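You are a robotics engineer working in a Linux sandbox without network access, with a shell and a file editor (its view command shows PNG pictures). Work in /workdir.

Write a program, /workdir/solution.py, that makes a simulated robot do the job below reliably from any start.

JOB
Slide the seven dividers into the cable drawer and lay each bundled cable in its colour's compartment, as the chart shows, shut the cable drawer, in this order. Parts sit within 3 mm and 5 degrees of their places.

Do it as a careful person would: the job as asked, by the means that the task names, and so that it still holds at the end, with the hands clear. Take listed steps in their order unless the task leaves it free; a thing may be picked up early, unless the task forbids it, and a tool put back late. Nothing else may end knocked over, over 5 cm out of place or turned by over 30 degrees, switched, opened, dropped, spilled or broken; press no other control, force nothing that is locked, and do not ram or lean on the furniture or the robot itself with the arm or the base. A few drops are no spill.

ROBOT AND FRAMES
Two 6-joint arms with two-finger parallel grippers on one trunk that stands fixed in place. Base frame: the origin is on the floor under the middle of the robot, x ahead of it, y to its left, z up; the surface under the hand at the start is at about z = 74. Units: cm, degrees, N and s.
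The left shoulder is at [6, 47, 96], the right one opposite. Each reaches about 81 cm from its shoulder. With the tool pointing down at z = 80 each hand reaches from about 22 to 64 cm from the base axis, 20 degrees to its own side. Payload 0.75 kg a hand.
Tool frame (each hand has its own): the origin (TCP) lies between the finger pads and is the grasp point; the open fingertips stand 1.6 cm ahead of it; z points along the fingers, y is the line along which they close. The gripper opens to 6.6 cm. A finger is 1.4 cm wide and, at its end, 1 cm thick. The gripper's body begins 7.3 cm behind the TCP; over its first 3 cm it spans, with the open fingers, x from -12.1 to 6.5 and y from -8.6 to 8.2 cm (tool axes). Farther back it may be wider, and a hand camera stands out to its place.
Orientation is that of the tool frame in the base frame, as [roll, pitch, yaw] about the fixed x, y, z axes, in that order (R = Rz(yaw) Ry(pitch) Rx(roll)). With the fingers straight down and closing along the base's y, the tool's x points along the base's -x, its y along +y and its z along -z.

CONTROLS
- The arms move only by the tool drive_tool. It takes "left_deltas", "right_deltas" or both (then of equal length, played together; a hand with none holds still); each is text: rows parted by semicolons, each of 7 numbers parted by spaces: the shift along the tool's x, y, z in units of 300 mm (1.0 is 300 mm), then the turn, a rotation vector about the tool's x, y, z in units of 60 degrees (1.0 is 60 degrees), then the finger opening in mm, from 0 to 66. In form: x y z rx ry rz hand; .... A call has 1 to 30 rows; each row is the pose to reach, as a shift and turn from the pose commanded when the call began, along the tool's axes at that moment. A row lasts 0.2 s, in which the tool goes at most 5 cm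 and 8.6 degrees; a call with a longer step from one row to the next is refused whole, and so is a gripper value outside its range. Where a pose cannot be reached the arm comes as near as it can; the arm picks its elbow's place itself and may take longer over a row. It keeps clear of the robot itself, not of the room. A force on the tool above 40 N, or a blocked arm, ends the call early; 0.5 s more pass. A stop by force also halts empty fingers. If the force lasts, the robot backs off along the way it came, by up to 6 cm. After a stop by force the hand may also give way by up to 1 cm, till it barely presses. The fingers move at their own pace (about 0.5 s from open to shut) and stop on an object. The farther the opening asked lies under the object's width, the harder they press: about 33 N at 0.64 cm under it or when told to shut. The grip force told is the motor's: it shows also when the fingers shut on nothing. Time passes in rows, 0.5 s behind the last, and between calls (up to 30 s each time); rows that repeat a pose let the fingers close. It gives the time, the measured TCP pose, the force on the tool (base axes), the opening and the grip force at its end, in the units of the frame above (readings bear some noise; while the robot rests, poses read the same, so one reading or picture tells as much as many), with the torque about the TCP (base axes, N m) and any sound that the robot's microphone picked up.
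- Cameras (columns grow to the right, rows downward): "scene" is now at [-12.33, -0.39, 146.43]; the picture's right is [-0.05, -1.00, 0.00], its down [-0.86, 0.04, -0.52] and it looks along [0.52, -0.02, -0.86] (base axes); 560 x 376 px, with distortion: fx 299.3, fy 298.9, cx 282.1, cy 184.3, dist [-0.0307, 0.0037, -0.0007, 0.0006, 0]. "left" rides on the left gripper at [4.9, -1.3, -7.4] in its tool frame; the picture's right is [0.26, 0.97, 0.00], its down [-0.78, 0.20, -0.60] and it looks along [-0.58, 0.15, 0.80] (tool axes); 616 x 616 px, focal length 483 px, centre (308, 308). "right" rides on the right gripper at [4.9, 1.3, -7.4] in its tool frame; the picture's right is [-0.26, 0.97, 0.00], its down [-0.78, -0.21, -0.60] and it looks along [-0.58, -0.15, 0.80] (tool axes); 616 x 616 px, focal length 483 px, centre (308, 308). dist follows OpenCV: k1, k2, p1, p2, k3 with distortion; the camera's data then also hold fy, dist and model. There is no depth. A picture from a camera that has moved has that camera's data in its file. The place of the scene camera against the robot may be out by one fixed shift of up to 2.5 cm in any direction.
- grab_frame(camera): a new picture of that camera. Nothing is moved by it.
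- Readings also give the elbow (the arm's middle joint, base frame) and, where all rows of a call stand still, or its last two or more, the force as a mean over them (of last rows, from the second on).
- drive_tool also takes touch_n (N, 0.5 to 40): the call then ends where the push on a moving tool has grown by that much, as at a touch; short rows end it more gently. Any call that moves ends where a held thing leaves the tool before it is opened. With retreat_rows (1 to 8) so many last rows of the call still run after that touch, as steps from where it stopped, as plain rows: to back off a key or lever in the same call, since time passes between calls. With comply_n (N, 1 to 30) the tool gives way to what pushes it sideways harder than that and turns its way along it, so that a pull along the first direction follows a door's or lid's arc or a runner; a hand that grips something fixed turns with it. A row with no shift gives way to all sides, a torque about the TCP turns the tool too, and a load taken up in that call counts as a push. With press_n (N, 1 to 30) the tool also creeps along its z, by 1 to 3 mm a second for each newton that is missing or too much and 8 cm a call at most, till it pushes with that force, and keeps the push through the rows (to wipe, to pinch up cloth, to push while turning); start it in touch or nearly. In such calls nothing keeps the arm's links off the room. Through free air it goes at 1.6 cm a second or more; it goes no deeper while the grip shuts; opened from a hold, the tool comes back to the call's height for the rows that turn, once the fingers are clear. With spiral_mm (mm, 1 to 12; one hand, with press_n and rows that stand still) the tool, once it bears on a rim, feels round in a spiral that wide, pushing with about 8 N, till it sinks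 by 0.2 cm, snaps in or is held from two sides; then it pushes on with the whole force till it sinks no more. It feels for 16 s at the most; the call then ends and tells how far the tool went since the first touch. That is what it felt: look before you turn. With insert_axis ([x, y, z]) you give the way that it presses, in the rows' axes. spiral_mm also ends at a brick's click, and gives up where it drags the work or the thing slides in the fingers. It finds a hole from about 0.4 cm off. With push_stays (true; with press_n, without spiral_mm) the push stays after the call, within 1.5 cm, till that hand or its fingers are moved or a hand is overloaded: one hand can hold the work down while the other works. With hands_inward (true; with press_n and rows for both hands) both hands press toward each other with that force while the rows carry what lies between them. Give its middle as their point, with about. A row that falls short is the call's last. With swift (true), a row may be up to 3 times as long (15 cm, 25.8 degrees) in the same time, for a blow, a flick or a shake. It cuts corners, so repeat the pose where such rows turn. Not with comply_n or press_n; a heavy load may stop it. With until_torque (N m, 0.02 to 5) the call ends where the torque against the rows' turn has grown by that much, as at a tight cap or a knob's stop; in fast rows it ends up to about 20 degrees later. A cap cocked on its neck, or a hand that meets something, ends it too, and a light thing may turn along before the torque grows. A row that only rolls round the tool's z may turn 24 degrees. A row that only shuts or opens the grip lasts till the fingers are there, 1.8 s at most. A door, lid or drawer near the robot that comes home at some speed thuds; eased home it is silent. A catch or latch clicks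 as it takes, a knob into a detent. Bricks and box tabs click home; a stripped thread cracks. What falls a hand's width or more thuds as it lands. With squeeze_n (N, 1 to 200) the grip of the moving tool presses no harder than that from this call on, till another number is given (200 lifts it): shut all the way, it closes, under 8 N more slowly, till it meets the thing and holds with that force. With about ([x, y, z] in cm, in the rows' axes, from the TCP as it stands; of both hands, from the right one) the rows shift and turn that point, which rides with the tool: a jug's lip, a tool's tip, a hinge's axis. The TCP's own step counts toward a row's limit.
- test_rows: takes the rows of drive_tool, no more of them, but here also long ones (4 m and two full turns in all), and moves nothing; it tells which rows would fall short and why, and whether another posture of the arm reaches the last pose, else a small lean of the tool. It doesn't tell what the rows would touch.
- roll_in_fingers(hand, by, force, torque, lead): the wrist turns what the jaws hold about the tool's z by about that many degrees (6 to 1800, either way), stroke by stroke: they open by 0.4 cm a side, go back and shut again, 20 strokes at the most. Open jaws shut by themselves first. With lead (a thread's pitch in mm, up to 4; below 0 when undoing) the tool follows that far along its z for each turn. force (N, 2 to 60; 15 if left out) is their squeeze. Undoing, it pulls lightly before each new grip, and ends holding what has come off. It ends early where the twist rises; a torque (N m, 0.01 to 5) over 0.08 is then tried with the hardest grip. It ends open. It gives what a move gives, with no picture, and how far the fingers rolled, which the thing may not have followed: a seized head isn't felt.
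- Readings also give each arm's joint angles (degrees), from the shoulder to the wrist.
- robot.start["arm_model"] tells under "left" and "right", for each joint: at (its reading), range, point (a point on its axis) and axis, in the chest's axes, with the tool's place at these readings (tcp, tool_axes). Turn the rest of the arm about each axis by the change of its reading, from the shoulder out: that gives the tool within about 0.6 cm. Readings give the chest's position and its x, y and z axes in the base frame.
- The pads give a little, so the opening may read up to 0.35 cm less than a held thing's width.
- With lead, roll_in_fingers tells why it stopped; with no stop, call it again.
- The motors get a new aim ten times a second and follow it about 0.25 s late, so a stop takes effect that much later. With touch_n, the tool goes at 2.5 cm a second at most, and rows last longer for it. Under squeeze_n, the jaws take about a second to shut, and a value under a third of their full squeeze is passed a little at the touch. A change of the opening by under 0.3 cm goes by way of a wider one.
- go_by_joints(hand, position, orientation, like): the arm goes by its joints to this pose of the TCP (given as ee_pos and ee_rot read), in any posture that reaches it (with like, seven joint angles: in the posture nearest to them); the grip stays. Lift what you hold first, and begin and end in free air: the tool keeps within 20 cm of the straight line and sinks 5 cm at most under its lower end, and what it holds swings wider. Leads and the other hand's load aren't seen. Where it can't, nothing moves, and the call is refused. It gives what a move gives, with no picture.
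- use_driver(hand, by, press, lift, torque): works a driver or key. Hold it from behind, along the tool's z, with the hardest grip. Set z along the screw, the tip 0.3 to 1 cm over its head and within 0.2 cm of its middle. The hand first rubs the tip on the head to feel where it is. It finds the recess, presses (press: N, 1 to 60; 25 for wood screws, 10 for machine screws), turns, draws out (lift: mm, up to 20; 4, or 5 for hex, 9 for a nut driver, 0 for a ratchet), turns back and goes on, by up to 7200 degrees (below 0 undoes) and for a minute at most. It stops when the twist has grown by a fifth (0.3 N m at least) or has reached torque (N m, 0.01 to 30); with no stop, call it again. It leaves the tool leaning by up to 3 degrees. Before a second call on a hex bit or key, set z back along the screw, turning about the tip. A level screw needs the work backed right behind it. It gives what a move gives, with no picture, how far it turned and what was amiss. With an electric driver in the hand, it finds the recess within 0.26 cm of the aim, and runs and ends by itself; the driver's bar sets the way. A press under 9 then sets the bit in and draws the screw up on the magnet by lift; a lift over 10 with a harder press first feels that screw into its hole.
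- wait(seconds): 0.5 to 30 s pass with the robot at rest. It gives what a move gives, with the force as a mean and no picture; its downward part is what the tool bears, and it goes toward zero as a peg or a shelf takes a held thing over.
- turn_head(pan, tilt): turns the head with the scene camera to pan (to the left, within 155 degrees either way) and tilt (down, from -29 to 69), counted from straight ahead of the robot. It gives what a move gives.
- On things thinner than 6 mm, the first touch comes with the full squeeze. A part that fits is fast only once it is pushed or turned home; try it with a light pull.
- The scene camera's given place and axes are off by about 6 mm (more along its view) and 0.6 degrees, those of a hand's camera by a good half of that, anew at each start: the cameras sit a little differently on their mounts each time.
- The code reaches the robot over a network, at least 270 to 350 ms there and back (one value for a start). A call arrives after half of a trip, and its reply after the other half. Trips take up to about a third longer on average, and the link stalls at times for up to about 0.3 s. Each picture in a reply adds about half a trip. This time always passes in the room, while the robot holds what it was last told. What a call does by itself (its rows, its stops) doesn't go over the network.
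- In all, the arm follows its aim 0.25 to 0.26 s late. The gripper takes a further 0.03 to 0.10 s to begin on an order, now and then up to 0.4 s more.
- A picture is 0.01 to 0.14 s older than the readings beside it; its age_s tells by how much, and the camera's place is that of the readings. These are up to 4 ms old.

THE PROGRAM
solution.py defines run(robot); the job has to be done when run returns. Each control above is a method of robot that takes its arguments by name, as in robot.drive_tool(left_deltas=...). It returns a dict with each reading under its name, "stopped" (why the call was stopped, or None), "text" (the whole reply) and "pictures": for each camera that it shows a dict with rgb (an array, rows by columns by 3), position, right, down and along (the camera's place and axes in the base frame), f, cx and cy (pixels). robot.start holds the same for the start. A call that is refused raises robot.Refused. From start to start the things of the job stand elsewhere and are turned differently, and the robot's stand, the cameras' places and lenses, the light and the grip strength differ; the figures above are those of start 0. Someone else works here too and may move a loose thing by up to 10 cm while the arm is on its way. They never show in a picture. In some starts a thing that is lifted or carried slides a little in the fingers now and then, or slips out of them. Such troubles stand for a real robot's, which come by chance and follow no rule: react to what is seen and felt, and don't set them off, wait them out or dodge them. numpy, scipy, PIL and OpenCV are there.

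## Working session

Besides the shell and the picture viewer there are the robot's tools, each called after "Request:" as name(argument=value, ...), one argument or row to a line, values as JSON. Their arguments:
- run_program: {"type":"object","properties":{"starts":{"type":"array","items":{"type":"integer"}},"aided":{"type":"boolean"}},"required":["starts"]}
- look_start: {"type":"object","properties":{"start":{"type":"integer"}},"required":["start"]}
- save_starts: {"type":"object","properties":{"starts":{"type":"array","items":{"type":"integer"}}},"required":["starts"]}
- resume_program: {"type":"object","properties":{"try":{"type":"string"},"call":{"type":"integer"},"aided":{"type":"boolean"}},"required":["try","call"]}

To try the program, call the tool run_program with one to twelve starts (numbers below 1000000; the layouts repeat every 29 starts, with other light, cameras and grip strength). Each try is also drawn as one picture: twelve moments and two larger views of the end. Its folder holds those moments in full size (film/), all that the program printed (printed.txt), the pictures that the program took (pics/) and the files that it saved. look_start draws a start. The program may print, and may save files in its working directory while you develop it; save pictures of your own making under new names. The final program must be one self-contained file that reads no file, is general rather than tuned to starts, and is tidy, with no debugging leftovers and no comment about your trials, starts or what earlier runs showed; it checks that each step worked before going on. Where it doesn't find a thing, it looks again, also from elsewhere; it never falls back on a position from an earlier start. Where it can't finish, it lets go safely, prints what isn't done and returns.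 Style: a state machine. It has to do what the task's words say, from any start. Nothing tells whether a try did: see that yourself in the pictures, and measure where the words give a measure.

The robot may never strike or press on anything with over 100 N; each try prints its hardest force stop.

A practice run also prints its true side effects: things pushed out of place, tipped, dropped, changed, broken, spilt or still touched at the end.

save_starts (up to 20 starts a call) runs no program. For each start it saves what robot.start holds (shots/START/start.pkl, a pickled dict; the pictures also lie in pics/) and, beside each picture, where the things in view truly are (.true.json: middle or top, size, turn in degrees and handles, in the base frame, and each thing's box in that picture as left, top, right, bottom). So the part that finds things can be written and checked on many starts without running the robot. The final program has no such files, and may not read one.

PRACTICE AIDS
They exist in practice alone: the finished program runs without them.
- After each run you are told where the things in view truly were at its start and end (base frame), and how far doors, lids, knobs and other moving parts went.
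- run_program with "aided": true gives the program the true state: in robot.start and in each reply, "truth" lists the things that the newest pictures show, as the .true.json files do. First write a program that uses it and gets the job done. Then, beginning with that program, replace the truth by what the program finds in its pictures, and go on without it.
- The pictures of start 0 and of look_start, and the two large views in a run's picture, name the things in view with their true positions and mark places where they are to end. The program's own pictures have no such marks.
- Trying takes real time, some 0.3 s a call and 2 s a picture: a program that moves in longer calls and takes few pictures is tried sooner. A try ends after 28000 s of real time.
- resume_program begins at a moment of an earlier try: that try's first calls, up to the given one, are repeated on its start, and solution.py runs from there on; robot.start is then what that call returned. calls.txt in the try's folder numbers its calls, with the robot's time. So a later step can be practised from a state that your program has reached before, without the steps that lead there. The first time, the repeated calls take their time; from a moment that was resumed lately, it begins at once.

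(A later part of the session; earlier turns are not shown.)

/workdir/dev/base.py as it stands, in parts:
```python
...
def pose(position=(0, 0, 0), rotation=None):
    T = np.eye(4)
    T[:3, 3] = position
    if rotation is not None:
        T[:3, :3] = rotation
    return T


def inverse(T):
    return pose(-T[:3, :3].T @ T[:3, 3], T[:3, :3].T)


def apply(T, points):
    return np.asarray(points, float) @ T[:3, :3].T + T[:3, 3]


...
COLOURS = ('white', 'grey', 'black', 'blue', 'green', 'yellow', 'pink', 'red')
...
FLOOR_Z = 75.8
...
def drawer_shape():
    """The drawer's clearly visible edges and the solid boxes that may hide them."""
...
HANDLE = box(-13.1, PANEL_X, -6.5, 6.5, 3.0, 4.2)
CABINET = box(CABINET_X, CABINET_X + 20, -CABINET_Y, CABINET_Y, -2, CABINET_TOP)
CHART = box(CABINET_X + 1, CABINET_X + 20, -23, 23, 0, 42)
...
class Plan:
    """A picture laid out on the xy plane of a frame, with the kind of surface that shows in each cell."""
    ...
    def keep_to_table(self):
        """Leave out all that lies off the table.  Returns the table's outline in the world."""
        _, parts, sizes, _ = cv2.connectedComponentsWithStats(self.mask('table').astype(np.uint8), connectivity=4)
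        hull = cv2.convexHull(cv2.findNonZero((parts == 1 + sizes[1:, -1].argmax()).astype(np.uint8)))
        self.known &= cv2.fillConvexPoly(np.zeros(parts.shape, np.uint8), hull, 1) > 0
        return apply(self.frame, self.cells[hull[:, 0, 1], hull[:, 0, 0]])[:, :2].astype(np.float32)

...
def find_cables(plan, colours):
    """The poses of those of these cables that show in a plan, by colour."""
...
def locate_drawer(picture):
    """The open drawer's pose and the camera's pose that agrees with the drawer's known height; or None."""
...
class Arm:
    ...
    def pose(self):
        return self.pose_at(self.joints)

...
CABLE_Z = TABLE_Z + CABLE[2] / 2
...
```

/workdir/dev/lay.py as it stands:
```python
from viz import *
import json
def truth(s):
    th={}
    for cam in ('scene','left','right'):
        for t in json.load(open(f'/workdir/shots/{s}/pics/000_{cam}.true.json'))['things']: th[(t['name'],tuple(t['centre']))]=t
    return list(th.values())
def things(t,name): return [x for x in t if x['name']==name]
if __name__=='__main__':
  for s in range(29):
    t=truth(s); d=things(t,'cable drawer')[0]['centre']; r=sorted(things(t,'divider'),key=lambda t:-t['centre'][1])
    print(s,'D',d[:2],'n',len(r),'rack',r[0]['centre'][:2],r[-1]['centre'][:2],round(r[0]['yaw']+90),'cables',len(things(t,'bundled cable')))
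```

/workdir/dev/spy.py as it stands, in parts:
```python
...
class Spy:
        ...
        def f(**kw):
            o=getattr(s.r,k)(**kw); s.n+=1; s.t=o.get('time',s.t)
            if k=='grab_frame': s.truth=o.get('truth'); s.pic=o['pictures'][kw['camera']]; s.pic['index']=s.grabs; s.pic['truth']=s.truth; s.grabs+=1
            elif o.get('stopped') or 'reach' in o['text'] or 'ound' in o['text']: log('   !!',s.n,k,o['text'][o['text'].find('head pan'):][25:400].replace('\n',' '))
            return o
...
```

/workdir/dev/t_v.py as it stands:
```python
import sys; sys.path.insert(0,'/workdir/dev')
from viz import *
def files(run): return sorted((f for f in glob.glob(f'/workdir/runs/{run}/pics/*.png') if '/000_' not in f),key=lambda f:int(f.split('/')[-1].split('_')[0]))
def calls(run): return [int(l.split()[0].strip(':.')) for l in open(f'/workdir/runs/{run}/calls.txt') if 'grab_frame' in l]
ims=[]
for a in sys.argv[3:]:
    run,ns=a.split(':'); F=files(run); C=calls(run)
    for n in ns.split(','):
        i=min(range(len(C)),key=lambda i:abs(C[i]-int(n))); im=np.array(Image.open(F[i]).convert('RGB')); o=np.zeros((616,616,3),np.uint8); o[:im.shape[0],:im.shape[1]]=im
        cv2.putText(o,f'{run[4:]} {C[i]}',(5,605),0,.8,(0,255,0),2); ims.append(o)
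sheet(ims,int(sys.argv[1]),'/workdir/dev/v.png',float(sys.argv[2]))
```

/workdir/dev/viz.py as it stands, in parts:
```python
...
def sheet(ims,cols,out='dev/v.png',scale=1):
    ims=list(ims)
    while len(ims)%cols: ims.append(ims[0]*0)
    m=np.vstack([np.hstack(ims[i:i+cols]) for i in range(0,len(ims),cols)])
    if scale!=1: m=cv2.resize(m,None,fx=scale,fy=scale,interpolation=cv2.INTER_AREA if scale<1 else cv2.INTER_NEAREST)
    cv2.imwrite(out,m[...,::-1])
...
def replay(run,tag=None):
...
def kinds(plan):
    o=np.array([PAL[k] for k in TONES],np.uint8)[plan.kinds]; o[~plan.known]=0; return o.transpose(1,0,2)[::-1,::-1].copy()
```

View /workdir/dev/v.png

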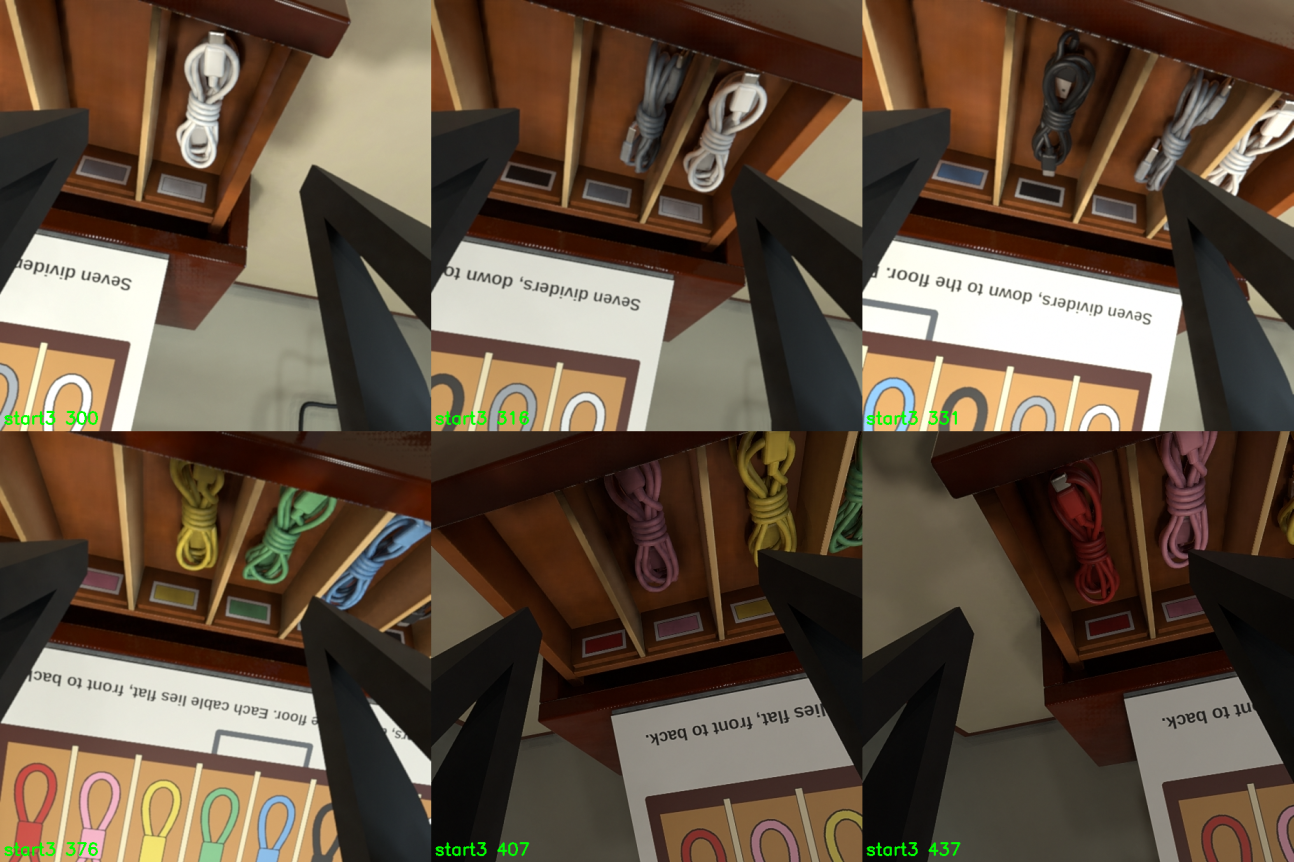

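View /workdir/dev/c.png

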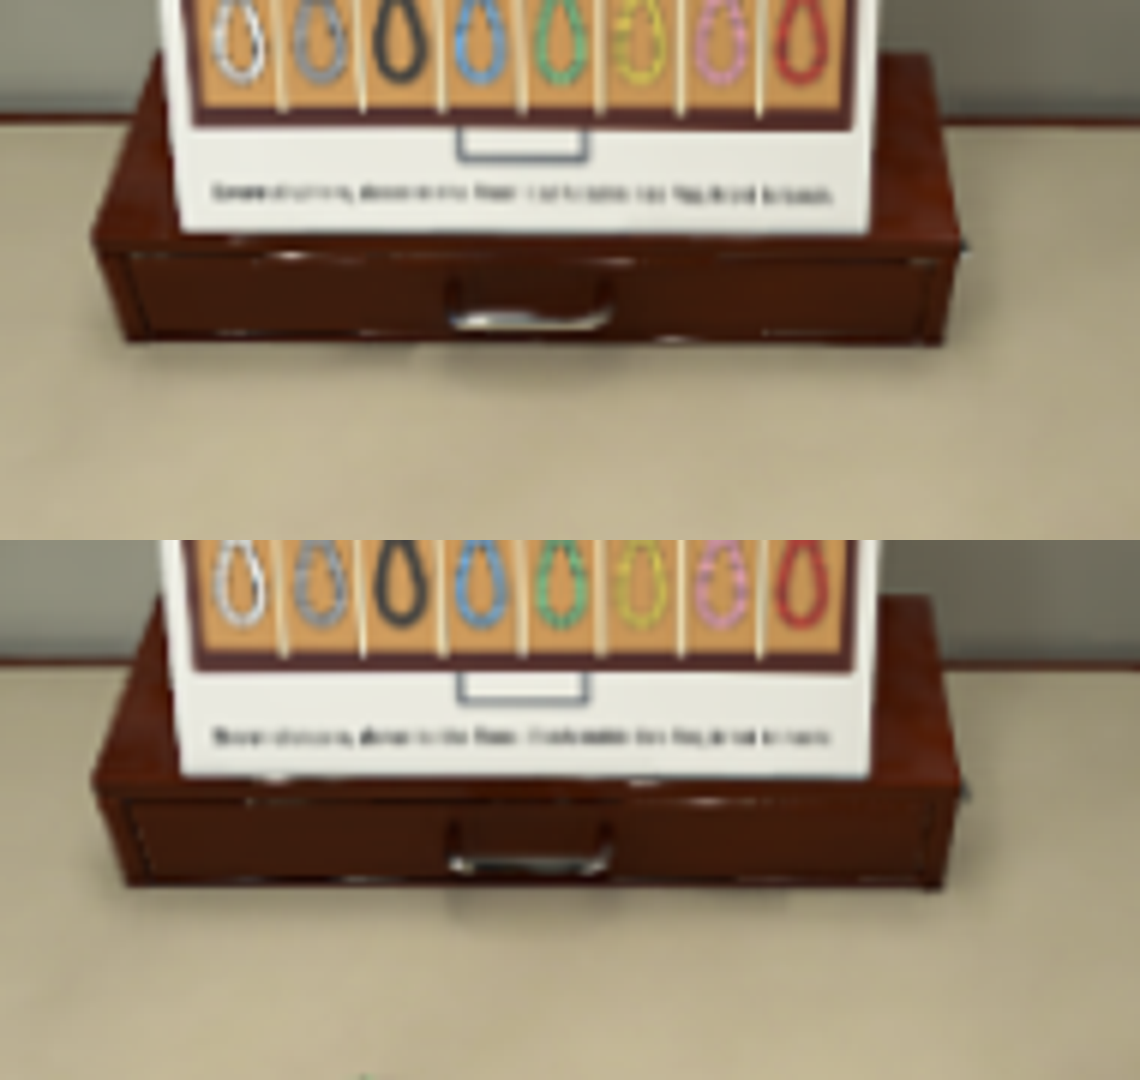

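```bash
cd /workdir && awk '/^take_cable/{f=1} f' runs/021_start1/log.txt | grep -v -E "^(choose|lay_cable|check_cable|take_cable|recover|survey)|track|opened|  cable |neutrals|  rack" | cut -c1-230 | sed -n 1,75p
```

```text
  plan white left [ 0.   -0.43] [ 0.34 -0.1  -0.93] 4.8 spot None
  sight white 232 [0.4 0.1 0. ] 0.83 true [-0.16  0.25 -0.05  1.33  2.3 ]
   hand [-0.14 -0.24 -0.2   0.45 -0.75  0.39]
   gap 1.91
  drop [ 0.  -0.2  1. ]
   lowered [ 0.01 -0.28  0.13 -0.55  0.21 -0.25] 1.91
  CABLE white left [ 0.  -0.4  4. ] 0.73 true [-0.3  -0.4  -0.05  5.    2.3 ]
  plan grey right [ 0.   -0.39] [ 0.53  0.   -0.85] 4.8 spot None
  sight grey 248 [ 0.7  0.5 -1. ] 0.81 true [-0.79  0.06 -0.05 -0.67  2.3 ]
   hand [-0.24  0.12 -0.03  0.01 -0.24 -0.27]
   gap 1.92
  drop [0.  0.  1.2]
   lowered [ 0.16  0.02  0.38 -0.15 -0.01  0.22] 1.86
  CABLE grey right [-0.2 -0.4  9. ] 0.75 true [-0.7  -0.4  -0.05  8.    2.3 ]
  plan blue right [ 0.   -0.43] [ 0.34  0.   -0.94] 4.8 spot None
  sight blue 264 [ 1.1 -0.1 -7. ] 0.7 true [-0.37  0.08 -0.05  0.33  2.3 ]
   hand [ 0.07 -0.1  -0.14  0.04  0.08  0.35]
   gap 1.9
  drop [0.  0.  0.8]
   lowered [-0.03  0.07  0.09  0.04  0.19  0.35] 1.9
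  CABLE blue right [0.1 0.  2. ] 0.55 true [-0.3   0.   -0.05  1.    2.3 ]
  plan pink right [ 0.   -0.43] [ 0.34  0.   -0.94] 4.8 spot None
  sight pink 279 [0.6 0.4 0. ] 0.73 true [-0.44 -0.08 -0.05  0.33  2.3 ]
   hand [ 0.04 -0.08  0.04  0.22  0.19 -0.26]
   gap 1.92
  drop [0. 0. 1.]
   lowered [ 0.04  0.15  0.06  0.22 -0.11 -0.11] 1.93
  CABLE pink right [-0.1  0.2  1. ] 0.66 true [-0.3   0.2  -0.05  1.    2.3 ]
  plan red right [ 0.   -0.43] [ 0.34  0.   -0.94] 4.8 spot None
  sight red 294 [ 0.5 -0.1 -2. ] 0.75 true [-0.74  0.01 -0.05  0.33  2.3 ]
   hand [-0.02 -0.28  0.02  0.23  0.12  0.19]
   gap 1.97
  drop [0. 0. 1.]
   lowered [-0.07  0.1  -0.01  0.25  0.01  0.15] 1.99
  CABLE red right [-0.2 -0.1 -2. ] 0.6 true [-0.5  -0.1  -0.05 -1.    2.3 ]
  plan black left [ 0.   -0.45] [ 0.26  0.   -0.97] 4.8 spot [33.3  0. ]
  sight black 310 [  3.2  -0.8 -14. ] 0.69 true [-36.81   7.21  -0.05 -48.67   2.4 ]
  plan black left [ 0.   -0.45] [ 0.26  0.   -0.97] 4.8 spot [33.3  0. ]
  sight black 312 [3.3 0.7 6. ] 0.53 true [-39.21  10.66  -0.05 -54.67   2.4 ]
  plan black left [ 0.   -0.45] [ 0.26  0.   -0.97] 4.8 spot [33.3  0. ]
  sight black 314 [  3.6  -1.  -16. ] 0.57 true [-44.37  -0.59  -0.05 -38.67   2.4 ]
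  plan black left [ 0.   -0.45] [ 0.26  0.   -0.97] 4.8 spot [33.3  0. ]
  sight black 316 [ 3.4  2.2 17. ] 0.54 true [-46.5   11.3   -0.05 -55.67   2.4 ]
  plan black left [ 0.   -0.45] [ 0.26  0.   -0.97] 4.8 spot [33.3  0. ]
  sight black 318 [  3.6  -0.9 -16. ] 0.55 true [-51.52  -2.08  -0.05 -39.67   2.4 ]
  plan black left [ 0.   -0.45] [ 0.26  0.   -0.97] 4.8 spot [33.3  0. ]
  sight black 320 [ 3.4  2.  16. ] 0.54 true [-53.92  11.21  -0.05 -55.67   2.4 ]
  plan black left [ 0.   -0.45] [ 0.26  0.   -0.97] 4.8 spot [33.3  0. ]
  sight black 322 [  3.5  -0.7 -15. ] 0.55 true [-58.54  -3.35  -0.05 -40.67   2.4 ]
  plan black left [ 0.   -0.42] [ 0.42  0.   -0.91] 4.8 spot [33.3  0. ]
  sight black 324 [ 3.3  1.6 15. ] 0.54 true [-61.02  11.22  -0.05 -55.67   2.4 ]
  plan black left [ 0.   -0.38] [ 0.57  0.   -0.82] 4.8 spot [33.3  0. ]
  sight black 326 [-1.   0.3  1. ] 0.53 true [-59.82  11.97  -0.05 -56.67   2.4 ]
   !! 328 drive_tool 0] stops so far: 1, the hardest at 40 N stopped in row 5 (left hand): the force on the tool passed its limit at 40 N (the readings are from after the stop); the commanded pose is now the measured one
   hand [-0.22 -1.42 -2.58  1.05 -0.21 -0.23]
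   gap 2.96
SETBACK take_cable the left hand lost what it held 330
  plan black left [ 0.   -0.45] [ 0.26  0.   -0.97] 4.8 spot [33.3  0. ]
  sight black 338 [ 3.  -0.6 -9. ] 0.69 true [-35.81  10.22  -0.05 -53.67   2.4 ]
  plan black left [ 0.   -0.45] [ 0.26  0.   -0.97] 4.8 spot [33.3  0. ]
  sight black 340 [ 3.4 -1.4 22. ] 0.55 true [-32.01  25.47  -0.05 -75.67   2.4 ]
  plan black left [ 0.   -0.45] [ 0.26  0.   -0.97] 4.8 spot [33.3  0. ]
  sight black 342 [ -0.6   2.6 -20. ] 0.55 true [-37.33  10.75  -0.05 -55.67   2.4 ]
  plan black left [ 0.   -0.45] [ 0.26  0.   -0.97] 4.8 spot [33.3  0. ]
  sight black 344 [ 3.3 -1.  -6. ] 0.62 true [-41.64   7.43  -0.05 -49.67   2.4 ]
  plan black left [ 0.   -0.45] [ 0.26  0.   -0.97] 4.8 spot [33.3  0. ]
  sight black 346 [3.3 0.8 6. ] 0.53 true [-44.    11.29  -0.05 -55.67   2.4 ]
  plan black left [ 0.   -0.45] [ 0.26  0.   -0.97] 4.8 spot [33.3  0. ]
  sight black 348 [  3.4  -0.5 -11. ] 0.56 true [-48.78   2.53  -0.05 -44.67   2.4 ]
  plan black left [ 0.   -0.45] [ 0.26  0.   -0.97] 4.8 spot [33.3  0. ]
  sight black 350 [ 3.3  1.2 11. ] 0.53 true [-50.87  11.25  -0.05 -55.67   2.4 ]
  plan black left [ 0.   -0.45] [ 0.26  0.   -0.97] 4.8 spot [33.3  0. ]
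  sight black 352 [  3.5  -0.6 -12. ] 0.55 true [-55.64   0.28  -0.05 -43.67   2.4 ]
  plan black left [ 0.   -0.45] [ 0.26  0.   -0.97] 4.8 spot [33.3  0. ]
  sight black 354 [ 3.4  1.4 12. ] 0.53 true [-57.98  11.18  -0.05 -55.67   2.4 ]
```

```bash
cd /workdir && awk '/^take_cable/{f=1} f' runs/021_start5/log.txt | cut -c1-250 | sed -n 1,36p;  awk '/^lift_div/{f=1} f' runs/021_start17/log.txt | cut -c1-250 | sed -n 1,40p
```

```text
take_cable 297 610.7
  plan white left [ 0.   -0.37] [ 0.62  0.   -0.79] 4.8 spot None
  sight white 299 [-0.3 -0.2  0. ] 0.74 true None
   hand [ 0.06  0.08  0.21 -0.28  0.03  0.38]
   gap 1.96
lay_cable 303 623.8
   !! 304 drive_tool 0] stops so far: 1, the hardest at 40 N stopped in row 4 (left hand): the force on the tool passed its limit at 40 N (the readings are from after the stop); the commanded pose is now the measured one
   travel off [ -58.03   43.18   85.22   50.98   44.09 -100.37] [-24.08  32.36  97.17  47.11  18.15 -64.02]
   !! 305 drive_tool 0] stops so far: 2, the hardest at 40 N stopped in row 4 (left hand): the force on the tool passed its limit at 40 N (the readings are from after the stop); the commanded pose is now the measured one
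   travel off [-57.59  43.1   85.16  50.32  43.94 -99.49] [-24.08  32.36  97.17  47.11  18.15 -64.02]
   !! 306 drive_tool 0] stops so far: 3, the hardest at 40 N stopped in row 4 (left hand): the force on the tool passed its limit at 40 N (the readings are from after the stop); the commanded pose is now the measured one
   travel off [-53.23  41.33  88.24  49.87  38.81 -92.84] [-24.08  32.36  97.17  47.11  18.15 -64.02]
SETBACK lay_cable the left arm was held up on its way 306
recover 306 628.6
   !! 307 drive_tool 0] stops so far: 4, the hardest at 40 N stopped in row 6 (left hand): the force on the tool passed its limit at 40 N (the readings are from after the stop); the commanded pose is now the measured one
choose 308 631.9
lay_cable 308 631.9
   !! 309 drive_tool 0] stops so far: 5, the hardest at 40 N stopped in row 4 (left hand): the force on the tool passed its limit at 40 N (the readings are from after the stop); the commanded pose is now the measured one
   travel off [-47.79  39.75  90.    47.01  35.53 -83.09] [-24.08  32.36  97.17  47.11  18.15 -64.02]
  drop [0.  0.  1.8]
   lowered [ 1.36 -0.48  3.14 -0.69 -3.26 -0.79] 1.97
   opened 2.83 2.67
check_cable 316 649.4
  track [ 0.4  -0.01  0.07  0.16 -0.01 -0.1 ] 87 0.4
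  track [ 2.51 -0.06  0.18  0.15 -0.24  0.01] 96 0.41
  track [ 6.19  0.01 -0.   -0.15 -0.01 -0.22] 157 0.61
  CABLE white left [ 7.6  0.1 22. ] 0.22 true None
SETBACK check_cable the white cable does not lie in its compartment 318
recover 318 651.5
survey 320 656.5
  rack [ 38.09 -26.94] -12.0 0.91900736
  cable white [36.4 -7.8] 18 0.93
  cable grey [34.9 37.8] 138 0.57
  cable black [36.1  7.2] 102 0.12
  cable blue [34.6  6.9] 108 0.7
  cable green [40.9 21.6] 6 0.87
lift_divider 37 87.4
   !! 38 drive_tool .9] stopped in row 6 (right hand): the held thing left the tool; the commanded pose is now the measured one
SETBACK lift_divider the right hand lost what it held 38
recover 38 89.8
survey 41 94.8
  rack [ 36.33 -40.83] -26.0 0.82101655
  cable white [40. -6.] 0 0.9
  cable grey [ 37.3 -20.7] 30 0.88
  cable black [32.5 38.4] 96 0.68
  cable blue [ 32.2 -11.7] 174 0.66
  cable green [37.9 40.5] 90 0.89
  cable yellow [30.7  9.9] 114 0.7
  cable pink [31.6  0.9] 0 0.88
  cable red [41.5  9.6] 126 0.81
  neutrals [0.12, -0.21, -1.11]
choose 44 100.6
find_stray 44 100.6
  glimpse [ 34.52 -40.06  75.5 ] -3.2673757e-09
  STRAY 52 [ 40.17 -31.61  77.54] [155.14   5.17 151.96] 0.015947506 true (array([ 39.9, -31.8,  76.6]), array([-0.34, -0.35, -0.94]), -116.0, 0, [74.6, 78.6])
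  STRAY 59 [42.04 -5.32 79.86] [151.46 -39.5  151.74] 0.116039775 true (array([ 39.9, -31.8,  76.6]), array([ -2.28, -26.64,  -3.26]), -116.0, 0, [74.6, 78.6])
take_stray 59 144.1
  stray grip left [  -3.5     0.5     0.    -32.99  107.91 -107.91]
   hand [-0.04 -0.11  1.27  0.17  0.1  -0.23]
   gap 0.02
SETBACK take_stray the fingers missed the divider 63
recover 63 160.2
survey 66 166.1
  rack [ 36.43 -40.69] -26.0 0.8200326
  cable white [39.7 -6. ] 0 0.9
  cable grey [ 37.3 -20.7] 30 0.89
  cable black [32.5 38.4] 96 0.67
  cable blue [ 31.6 -11.4] 168 0.66
  cable green [37.9 40.5] 90 0.89
  cable yellow [30.7  9.9] 114 0.71
  cable pink [31.6  0.9] 0 0.88
  cable red [41.5  9.6] 126 0.82
  neutrals [0.08, -0.21, -1.11]
choose 69 172.2
find_stray 69 172.2
  glimpse [ 34.51 -40.06  75.5 ] -3.2812724e-09
```

```bash
cd /workdir && python3 dev/t_v.py 3 0.7 021_start1:308,310,326 021_start5:299,308,318; grep -n -E "cable (black|grey|white)|neutrals" runs/021_start1/log.txt | head -8; grep -E "cable |neutrals" runs/021_start5/log.txt | head -9
```

```text
5:  cable white [ 33.1 -35.1] 0 0.94
6:  cable grey [30.7 -8.4] 18 0.91
7:  cable black [50.5 65.7] 96 0.6
13:  neutrals [-0.28, 0.08, -0.61]
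352:  cable black [50.5 65.7] 96 0.63
355:  neutrals [-0.61]
408:  cable black [50.5 65.7] 96 0.62
411:  neutrals [-0.61]
  cable white [36.4 -7.8] 18 0.91
  cable grey [46.3  6.9] 6 0.78
  cable black [34.6 38.1] 138 0.53
  cable blue [34.6  6.9] 108 0.7
  cable green [40.9 21.6] 6 0.88
  cable yellow [49.3 43.2] 18 0.67
  cable pink [45.4 14.1] 12 0.9
  cable red [43.3 27.9] 168 0.8
  neutrals [-0.28, 0.12, -1.21]
```

View /workdir/dev/v.png

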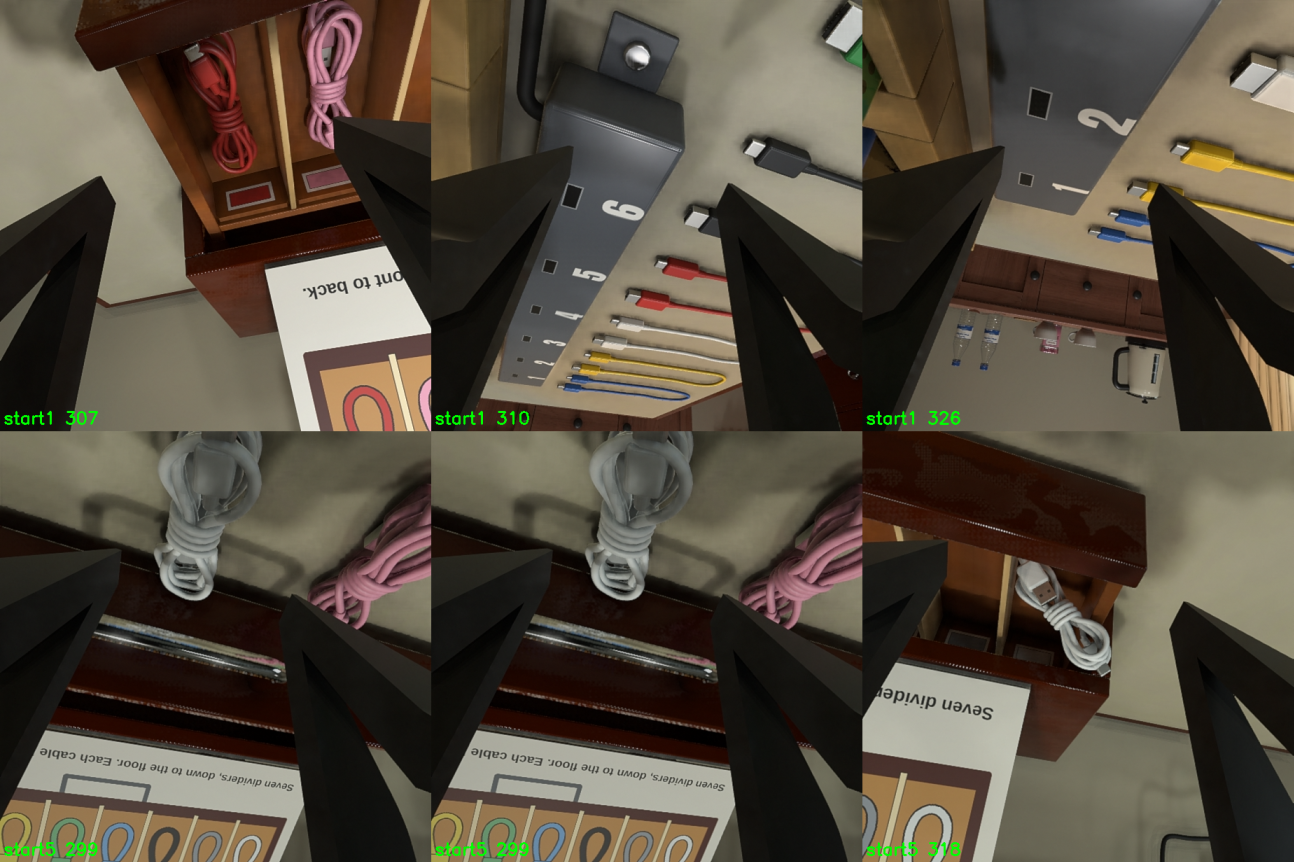

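View /workdir/runs/021_start5/film.png

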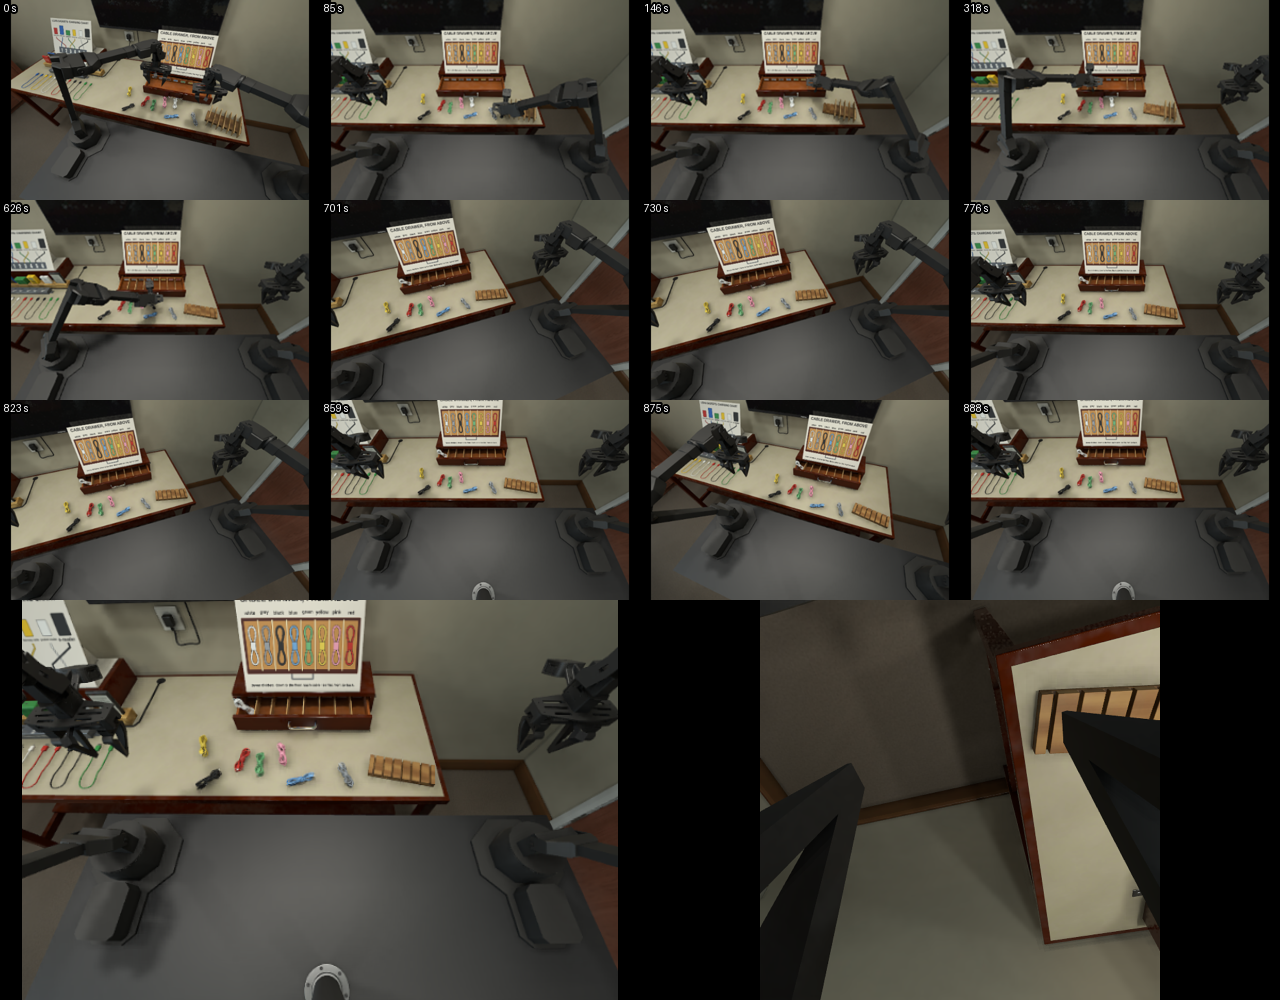

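```bash
cd /workdir && grep -B3 -H "left the tool" runs/*/log.txt | grep -E "left the tool|lift_|carry_|take_|lay_|hand_over|fit_" | cut -c1-150; grep -l "SETBACK.*lost" runs/*/log.txt; grep -A25 "lost what" runs/020_start17/log.txt | cut -c1-200 | head -40; python3 dev/t_v.py 3 0.7 021_start17:36,46,48,50,52,59
```

```text
runs/015_start17/log.txt:   !! 81 drive_tool .2] stopped in row 1 (right hand): the held thing left the tool; the commanded pose is now the measured o
runs/018_start3/log.txt:   !! 81 drive_tool .9] stopped in row 3 (left hand): the held thing left the tool; the commanded pose is now the measured one
runs/019_start2/log.txt-fit_divider 61 143.3
runs/019_start2/log.txt:   !! 62 drive_tool 1] stopped in row 8 (right hand): the held thing left the tool; the commanded pose is now the measured one
runs/021_start17/log.txt-lift_divider 37 87.4
runs/021_start17/log.txt:   !! 38 drive_tool .9] stopped in row 6 (right hand): the held thing left the tool; the commanded pose is now the measured o
runs/018_start3/log.txt
runs/019_start2/log.txt
runs/019_start5/log.txt
runs/021_start1/log.txt
runs/021_start17/log.txt
```

View /workdir/dev/v.png

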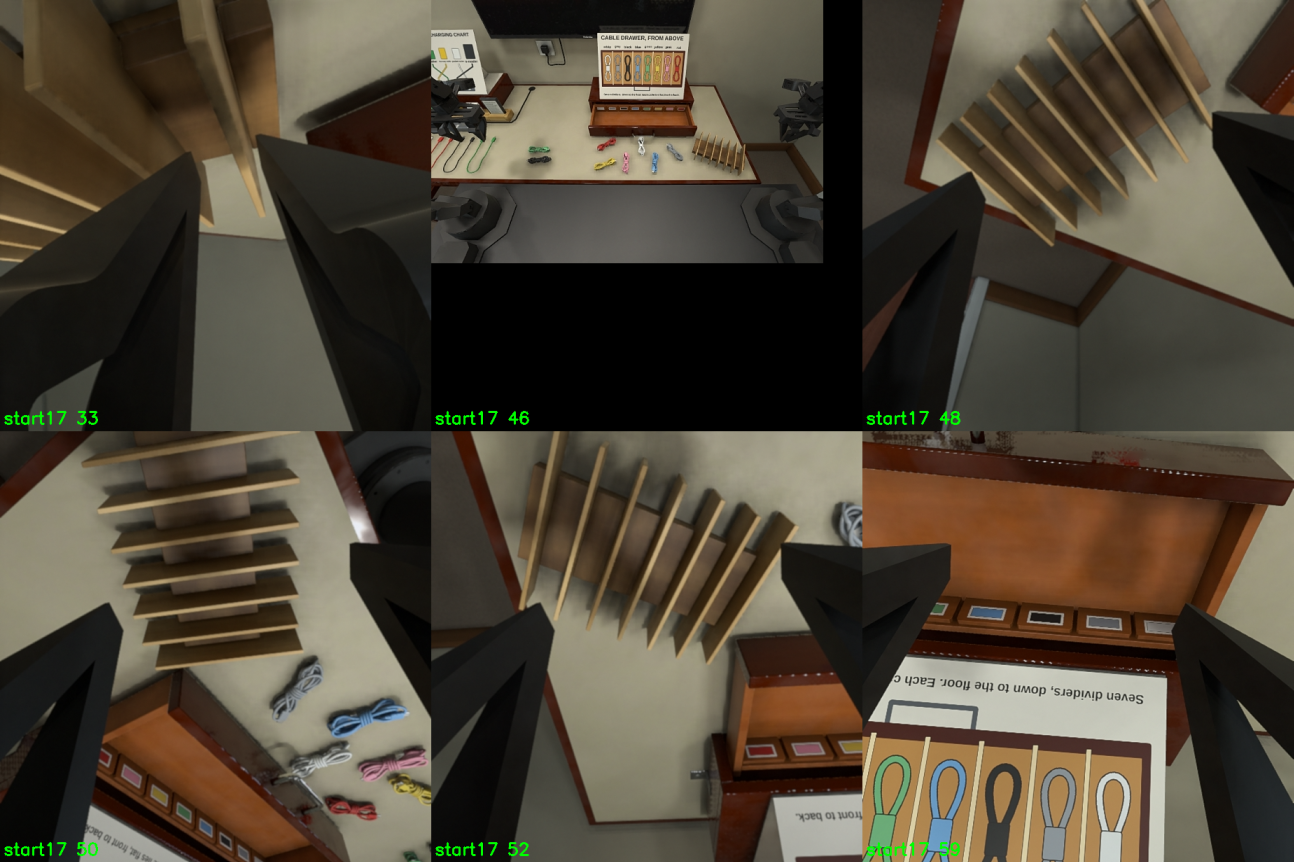

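```bash
cd /workdir; grep -B7 -A3 "left the tool" runs/018_start3/log.txt runs/019_start2/log.txt runs/015_start17/log.txt -h | cut -c1-170; grep -B6 -A1 "lost what" runs/019_start5/log.txt | cut -c1-170; for r in 018_start3:81 019_start2:62 015_start17:81 021_start17:38; do n=${r#*:}; sed -n "$((n-3)),$((n+1))p" runs/${r%:*}/calls.txt | tr '\n' '|'; echo; done
```

```text
  CABLE blue left [ 0.3 -0.2 -2. ] 0.64 true [-0.4  -0.1  -0.05 -4.    2.3 ]
choose 76 197.6
take_cable 76 197.6
  plan green left [0.   0.36] [ 0.34 -0.35 -0.87] 4.2 spot None
  sight green 78 [-0.3 -0.1  0. ] 0.66 true [ 0.17  0.18 -0.05 -0.13  2.3 ]
   hand [ 0.15  0.2  -0.1  -0.08  0.12 -0.65]
   gap 1.54
   !! 81 drive_tool .9] stopped in row 3 (left hand): the held thing left the tool; the commanded pose is now the measured one
SETBACK take_cable the left hand lost what it held 81
recover 81 209.9
survey 84 216.0
--
  DIVIDER 2 right [-0.05  0.01] true [-0.1  0.   0.   0.   0. ]
choose 53 124.5
take_divider 53 124.5
  rack 1 to 3 [-0.  -0.2  0. ] 0.77 true [-0.22  0.53  0.    0.21]
  take 57 [-0.03  0.3  -0.01 -0.66 -0.19  0.38] 359 0.91 true [-0.19  0.23  0.02 -0.17]
   hand [ 0.05 -0.1  -0.11  0.18 -0.14 -0.09]
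fit_divider 61 143.3
   !! 62 drive_tool 1] stopped in row 8 (right hand): the held thing left the tool; the commanded pose is now the measured one
SETBACK fit_divider the right hand lost what it held 62
recover 62 147.5
survey 64 150.6
--
    sight 64 [-7.47 -0.06  2.85] [ 7.43 -0.05  2.78] False true [0.  0.  2.6 0.  0.1] F [ 2.1 -1.3  4.8]
    seat 0 [-7.42 18.01 -0.15] [ 7.48 18.01 -0.  ] 314 1.0
  end 69 170 [-0.15 -0.  ] [-0.1  0.   0.   0.   0. ]
divider [39.0, -34.9, 76.6] to 1 left 70 137.3
  take 72 [ 0.01  0.02  0.   -0.06 -0.5   0.58] 327 0.84 true [-0.01 -0.02 -0.   -0.59]
  take 75 [-0.02 -0.01 -0.04 -0.15  0.37 -0.46] 352 0.82 true [ 0.01 -0.01  0.03 -0.12]
   hand [-0.25  0.19  0.03 -0.25 -0.45  0.1 ]
   !! 81 drive_tool .2] stopped in row 1 (right hand): the held thing left the tool; the commanded pose is now the measured one
   travel off [ 53.29  11.53 139.39 101.91 -47.58 -37.7 ] [  43.     25.39  106.59   71.71   37.33 -105.67]
  DIVIDER 2 left [0.08 0.08] true [0.1 0.  0.  0.  0. ]
choose 141 324.6
take_divider 141 324.6
  rack 3 to 3 [ 0.  -0.2  1. ] 0.9 true [ 0.11 -0.01  0.   -0.35]
  take 147 [ 0.07  0.37 -0.19 -1.37  0.18  0.41] 381 0.84 true [ 0.04 -0.38  0.18 -0.76]
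   hand [-0.14  0.06  0.01 -0.19 -0.19 -0.04]
SETBACK take_divider the right hand lost what it held 152
recover 152 352.8
78 203.5 s grab_frame|79 206.7 s drive_tool|80 208.4 s drive_tool|81 209.9 s drive_tool|82 212.4 s drive_tool|
59 139.3 s drive_tool|60 141.1 s drive_tool|61 143.3 s drive_tool|62 147.5 s drive_tool|63 149.2 s drive_tool|
78 156.1 s drive_tool|79 157.7 s drive_tool|80 160.0 s drive_tool|81 161.1 s drive_tool|82 166.6 s drive_tool|
35 84.6 s drive_tool|36 85.8 s drive_tool|37 87.4 s drive_tool|38 89.8 s drive_tool|39 91.4 s drive_tool|
```

```bash
cd /workdir && cat dev/t_sc.py dev/fake.py dev/t_pl.py; ls runs | tr '\n' ' '; ls shots | wc -l
```

```text
import sys,time; sys.path.insert(0,'/workdir/dev')
from viz import *
from lay import things,truth
base.log=lambda *a: a[0] in('  drawer',) and print(*a,end=' ')
def cases():
    for s in (30,33,42,46,68,73):
        for t,a,k in replay(f'017_start{s}','scene'): yield s,a[0],a[0].truth
    for s in (29,30,31): yield s,load_pic(f'/workdir/runs/008_start{s}/pics/005_scene.png'),truth(s%29)
for s,p,tr in cases():
        d=things(tr,'cable drawer')[0]['centre']; D,p.camera=locate_drawer(p); print(s,'err',D[:2,3]-[d[0]+1.8,d[1]],round(heading(D[:3,0]),1),read_chart(p,D)==COLOURS)
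        S=D@inverse(pose([d[0]+1.8,d[1],FLOOR_Z])); H=[(D,drawer_shape()[1]+[HANDLE,CABINET,CHART])]
        t0=time.time(); R=locate_rack(p,range(7),H); r=things(tr,'divider'); Rt=S@pose(np.mean([x['centre'] for x in r],0),turn('z',r[0]['yaw']+90)); print('  rack err',to_vector(inverse(Rt)@R)[[0,1,5]],end=' ')
        pl=Plan(p,pose([44,0,75.15]),24,66,.3,H); pl.keep_to_table(); f=find_cables(pl)
        ts=things(tr,'bundled cable'); print(np.abs([min((np.r_[f[c][:2,3]-apply(S,t['centre'])[:2],wrap(heading(f[c][:3,0])-t['yaw'],180)] for t in (ts if s<32 else [ts[i]])),key=lambda v:np.hypot(*v[:2])) if c in f else [np.nan]*3 for i,c in enumerate(COLOURS)]).max(0))
from viz import *
from lay import truth,things
import pickle
base.log=lambda *a:0
base.dump=lambda *a,**k:0
class R:
    def __init__(s,n): s.start=pickle.load(open(f'/workdir/shots/{n}/start.pkl','rb'))
def world(s,dividers=True):
    t=truth(s); d=things(t,'cable drawer')[0]['centre']; D=pose([d[0]+1.8,d[1],FLOOR_Z]); r=things(t,'divider')
    room=Room(); room.put('table',np.eye(4),[TABLE]); room.put('stand',np.eye(4),STAND); room.put('drawer',D,drawer_shape()[1]+[HANDLE,CABINET,CHART])
    RK=pose(np.mean([x['centre'] for x in r],0),turn('z',r[0]['yaw']+90)); room.put('rack',RK,[RACK_BLOCK])
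    if dividers: room.put('dividers',D,divider_solids(range(7)))
    C=[pose([*c['centre'][:2],CABLE_Z],turn('z',c['yaw'])) for c in things(t,'bundled cable')]
    for i,c in enumerate(C): room.put(i,c,[CABLE_BOX])
    rb=R(s); return room,D,RK,C,[Arm(rb,x,room) for x in ('left','right')]
def fake_job(s):
    room,D,RK,C,arms=world(s); j=Job(R(s)); j.open_drawer=D; j.order=COLOURS; j.rack=RK if abs(heading(RK[:3,0]))<90 else RK@END_FOR_END; j.cables=dict(zip(COLOURS,C)); j.uncalibrated=[]
    j.table=np.float32([[D[0,3]-33,-100],[D[0,3]-33,100],[90,100],[90,-100]]); j.refresh_room(); return j
import sys,time; sys.path.insert(0,'/workdir/dev')
from fake import *
for s in range(int(sys.argv[1]),29,2):
    j=fake_job(s); j.filled=list(range(7)); j.slots=[]; o=[]; t0=time.time()
    for _ in range(25):
        j.refresh_room()
        if j.depth and not j.blocked: o.append('pull' if sliding(j.arms,j.open_drawer,8,0) else 'NOPULL'); j.depth=0; continue
        if not j.cables: break
        p=next(j.cable_plans(),None)
        if p is None:
            if j.blocked: o.append('FAIL'); break
            o.append('push' if sliding(j.arms,j.open_drawer,0,8) else 'NOPUSH'); j.depth=8; j.blocked=list(j.cables); continue
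        c,a,g,pk,spot=p
        if spot is None:
            l=laying(a,j.compartment(c),inverse(g),DRAWER_DROPS); o.append(f'{c[:3]}{np.degrees(np.arcsin(g[0,2])):.0f}{"r"*round(abs(g[1,2])*10)}:{l[1][2,3]-FLOOR_Z-1.15:.1f}'); del j.cables[c]
        else: j.cables[c]=spot; o.append('>'+c[:3]); j.blocked=[x for x in j.blocked if x!=c]
    print(s,*o,'shut' if sliding(j.arms,j.open_drawer,0,17) else 'NOSHUT',round(time.time()-t0),flush=True)
002_start1 004_start0 005_start0 006_start0 007_start0 007_start12 007_start3 007_start9 008_start29 008_start30 008_start31 009_start0 010_start3 011_start0 012_start3 013_start0 014_start0 015_start17 015_start3 016_start17 017_start30 017_start33 017_start42 017_start46 017_start68 017_start73 018_start3 018_start4 019_start0 019_start1 019_start2 019_start3 019_start4 019_start5 019_start6 019_start7 020_start1 020_start17 020_start2 020_start3 020_start4 020_start5 020_start6 020_start7 021_start1 021_start17 021_start3 021_start5 022_start3 023_start3 29
```

```bash
cd /workdir && cat dev/lay.py | head -20; cat > dev/t_sv.py <<'E'
import sys,time; sys.path.insert(0,'/workdir/dev')
from viz import *
from lay import things,truth
L=[]
base.log=lambda *a: L.append(a)
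def cases():
    for r in sorted(glob.glob('/workdir/runs/0[12]*')):
        r=r.split('/')[-1]
        if r[:3] in('017','019','021') or r=='020_start4':
            for t,a,k in replay(r,'scene'): yield r,int(r.split('start')[1]),a[0]; break
ims=[]
for r,s,p in cases():
    tr=truth(s%29); d=things(tr,'cable drawer')[0]['centre']; D,p.camera=locate_drawer(p)
    S=D@inverse(pose([d[0]+1.8,d[1],FLOOR_Z])); H=[(D,drawer_shape()[1][:-1]+[HANDLE]),(D,[CABINET,CHART])]
    pl=Plan(p,pose([46,0,CABLE_Z]),27,70,.3,H); pl.keep_to_table(); im=kinds(pl); L.clear(); f=find_cables(pl,COLOURS)
    ts=things(tr,'bundled cable'); e=[np.hypot(*(f[c][:2,3]-apply(S,ts[i]['centre'])[:2])) if c in f else np.nan for i,c in enumerate(COLOURS)]
    print(r,np.round(e,1),[round(float(a[-1]),2) for a in L if a[0]=='  cable'][:3],L[-1][1])
    if len(sys.argv)>1 and r in sys.argv[1:]: ims.append(im); ims.append(np.clip(pl.rgb,0,255).astype(np.uint8).transpose(1,0,2)[::-1,::-1].copy())
if ims: sheet(ims,2,'/workdir/dev/v.png',1.3)
E
python3 dev/t_sv.py 021_start1 019_start0 021_start5 019_start7
```

```text
from viz import *
import json
def truth(s):
    th={}
    for cam in ('scene','left','right'):
        for t in json.load(open(f'/workdir/shots/{s}/pics/000_{cam}.true.json'))['things']: th[(t['name'],tuple(t['centre']))]=t
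    return list(th.values())
def things(t,name): return [x for x in t if x['name']==name]
if __name__=='__main__':
  for s in range(29):
    t=truth(s); d=things(t,'cable drawer')[0]['centre']; r=sorted(things(t,'divider'),key=lambda t:-t['centre'][1])
    print(s,'D',d[:2],'n',len(r),'rack',r[0]['centre'][:2],r[-1]['centre'][:2],round(r[0]['yaw']+90),'cables',len(things(t,'bundled cable')))
017_start30 [0.3 0.5 0.1 0.6 0.3 0.6 0.2 0.1] [0.95, 0.9, 0.56] [-0.26, 0.07, -1.07]
017_start33 [0.3 0.3 0.3 0.3 0.3 0.4 0.4 0.3] [0.91, 0.9, 0.53] [0.1, -0.25, -1.04]
017_start42 [0.2 0.1 0.1 0.3 0.4 0.4 0.6 0.4] [0.94, 0.85, 0.52] [-0.24, 0.13, -1.11]
017_start46 [0.7 0.3 0.5 0.1 0.2 0.1 0.2 0.1] [0.86, 0.86, 0.54] [-0.26, 0.1, -1.09]
017_start68 [0.4 0.  0.7 0.1 0.2 0.3 0.2 0.2] [0.94, 0.91, 0.5] [-0.22, 0.13, -1.21]
017_start73 [0.2 0.1 0.3 0.2 0.1 0.4 0.1 0.2] [0.95, 0.89, 0.59] [-0.22, 0.17, -1.21]
019_start0 [0.2 0.1 0.6 0.1 0.1 0.2 0.3 0.2] [0.94, 0.76, 0.68] [-0.18, 0.07, -1.22]
019_start1 [ 0.4  0.6 34.3  0.7  0.2  0.6  0.3  0.3] [0.93, 0.89, 0.6] [-0.27, 0.1, -0.65]
019_start2 [0.3 0.2 1.  0.1 0.3 0.4 0.  0.1] [0.94, 0.92, 0.42] [-0.23, 0.17, -1.16]
019_start3 [0.1 0.  0.2 0.5 0.5 0.4 0.5 0.2] [0.94, 0.83, 0.55] [-0.15, 0.04, -1.05]
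019_start4 [0.3 0.4 0.3 0.2 0.1 0.3 0.3 0.2] [0.92, 0.92, 0.58] [-0.23, 0.11, -1.05]
019_start5 [0.7 0.2 0.4 0.3 0.1 0.2 0.2 0.3] [0.94, 0.8, 0.62] [-0.28, 0.13, -1.21]
019_start6 [0.1 0.3 1.4 0.5 0.3 0.3 0.1 0.1] [0.93, 0.92, 0.31] [0.08, -0.24, -1.04]
019_start7 [0.6 0.3 0.7 0.4 0.3 0.8 0.4 0.2] [0.95, 0.88, 0.48] [-0.26, 0.19, -1.1]
020_start4 [83.7 13.6  nan  0.1  0.2  0.2  0.2  0.3] [0.92, 0.89, 0.6] [0.14, -0.27, 0.2]
021_start1 [ 0.4  0.6 34.3  0.7  0.2  0.7  0.4  0.2] [0.94, 0.91, 0.6] [-0.28, 0.08, -0.61]
021_start17 [0.7 0.4 0.4 0.1 0.  0.1 0.1 0.6] [0.89, 0.88, 0.66] [0.07, -0.21, -1.09]
021_start3 [0.1 0.1 0.2 0.5 0.4 0.5 0.7 0.3] [0.96, 0.83, 0.62] [-0.17, 0.04, -1.05]
021_start5 [0.7 0.3 0.3 0.5 0.2 0.  0.2 0.5] [0.91, 0.78, 0.53] [-0.28, 0.12, -1.21]
```

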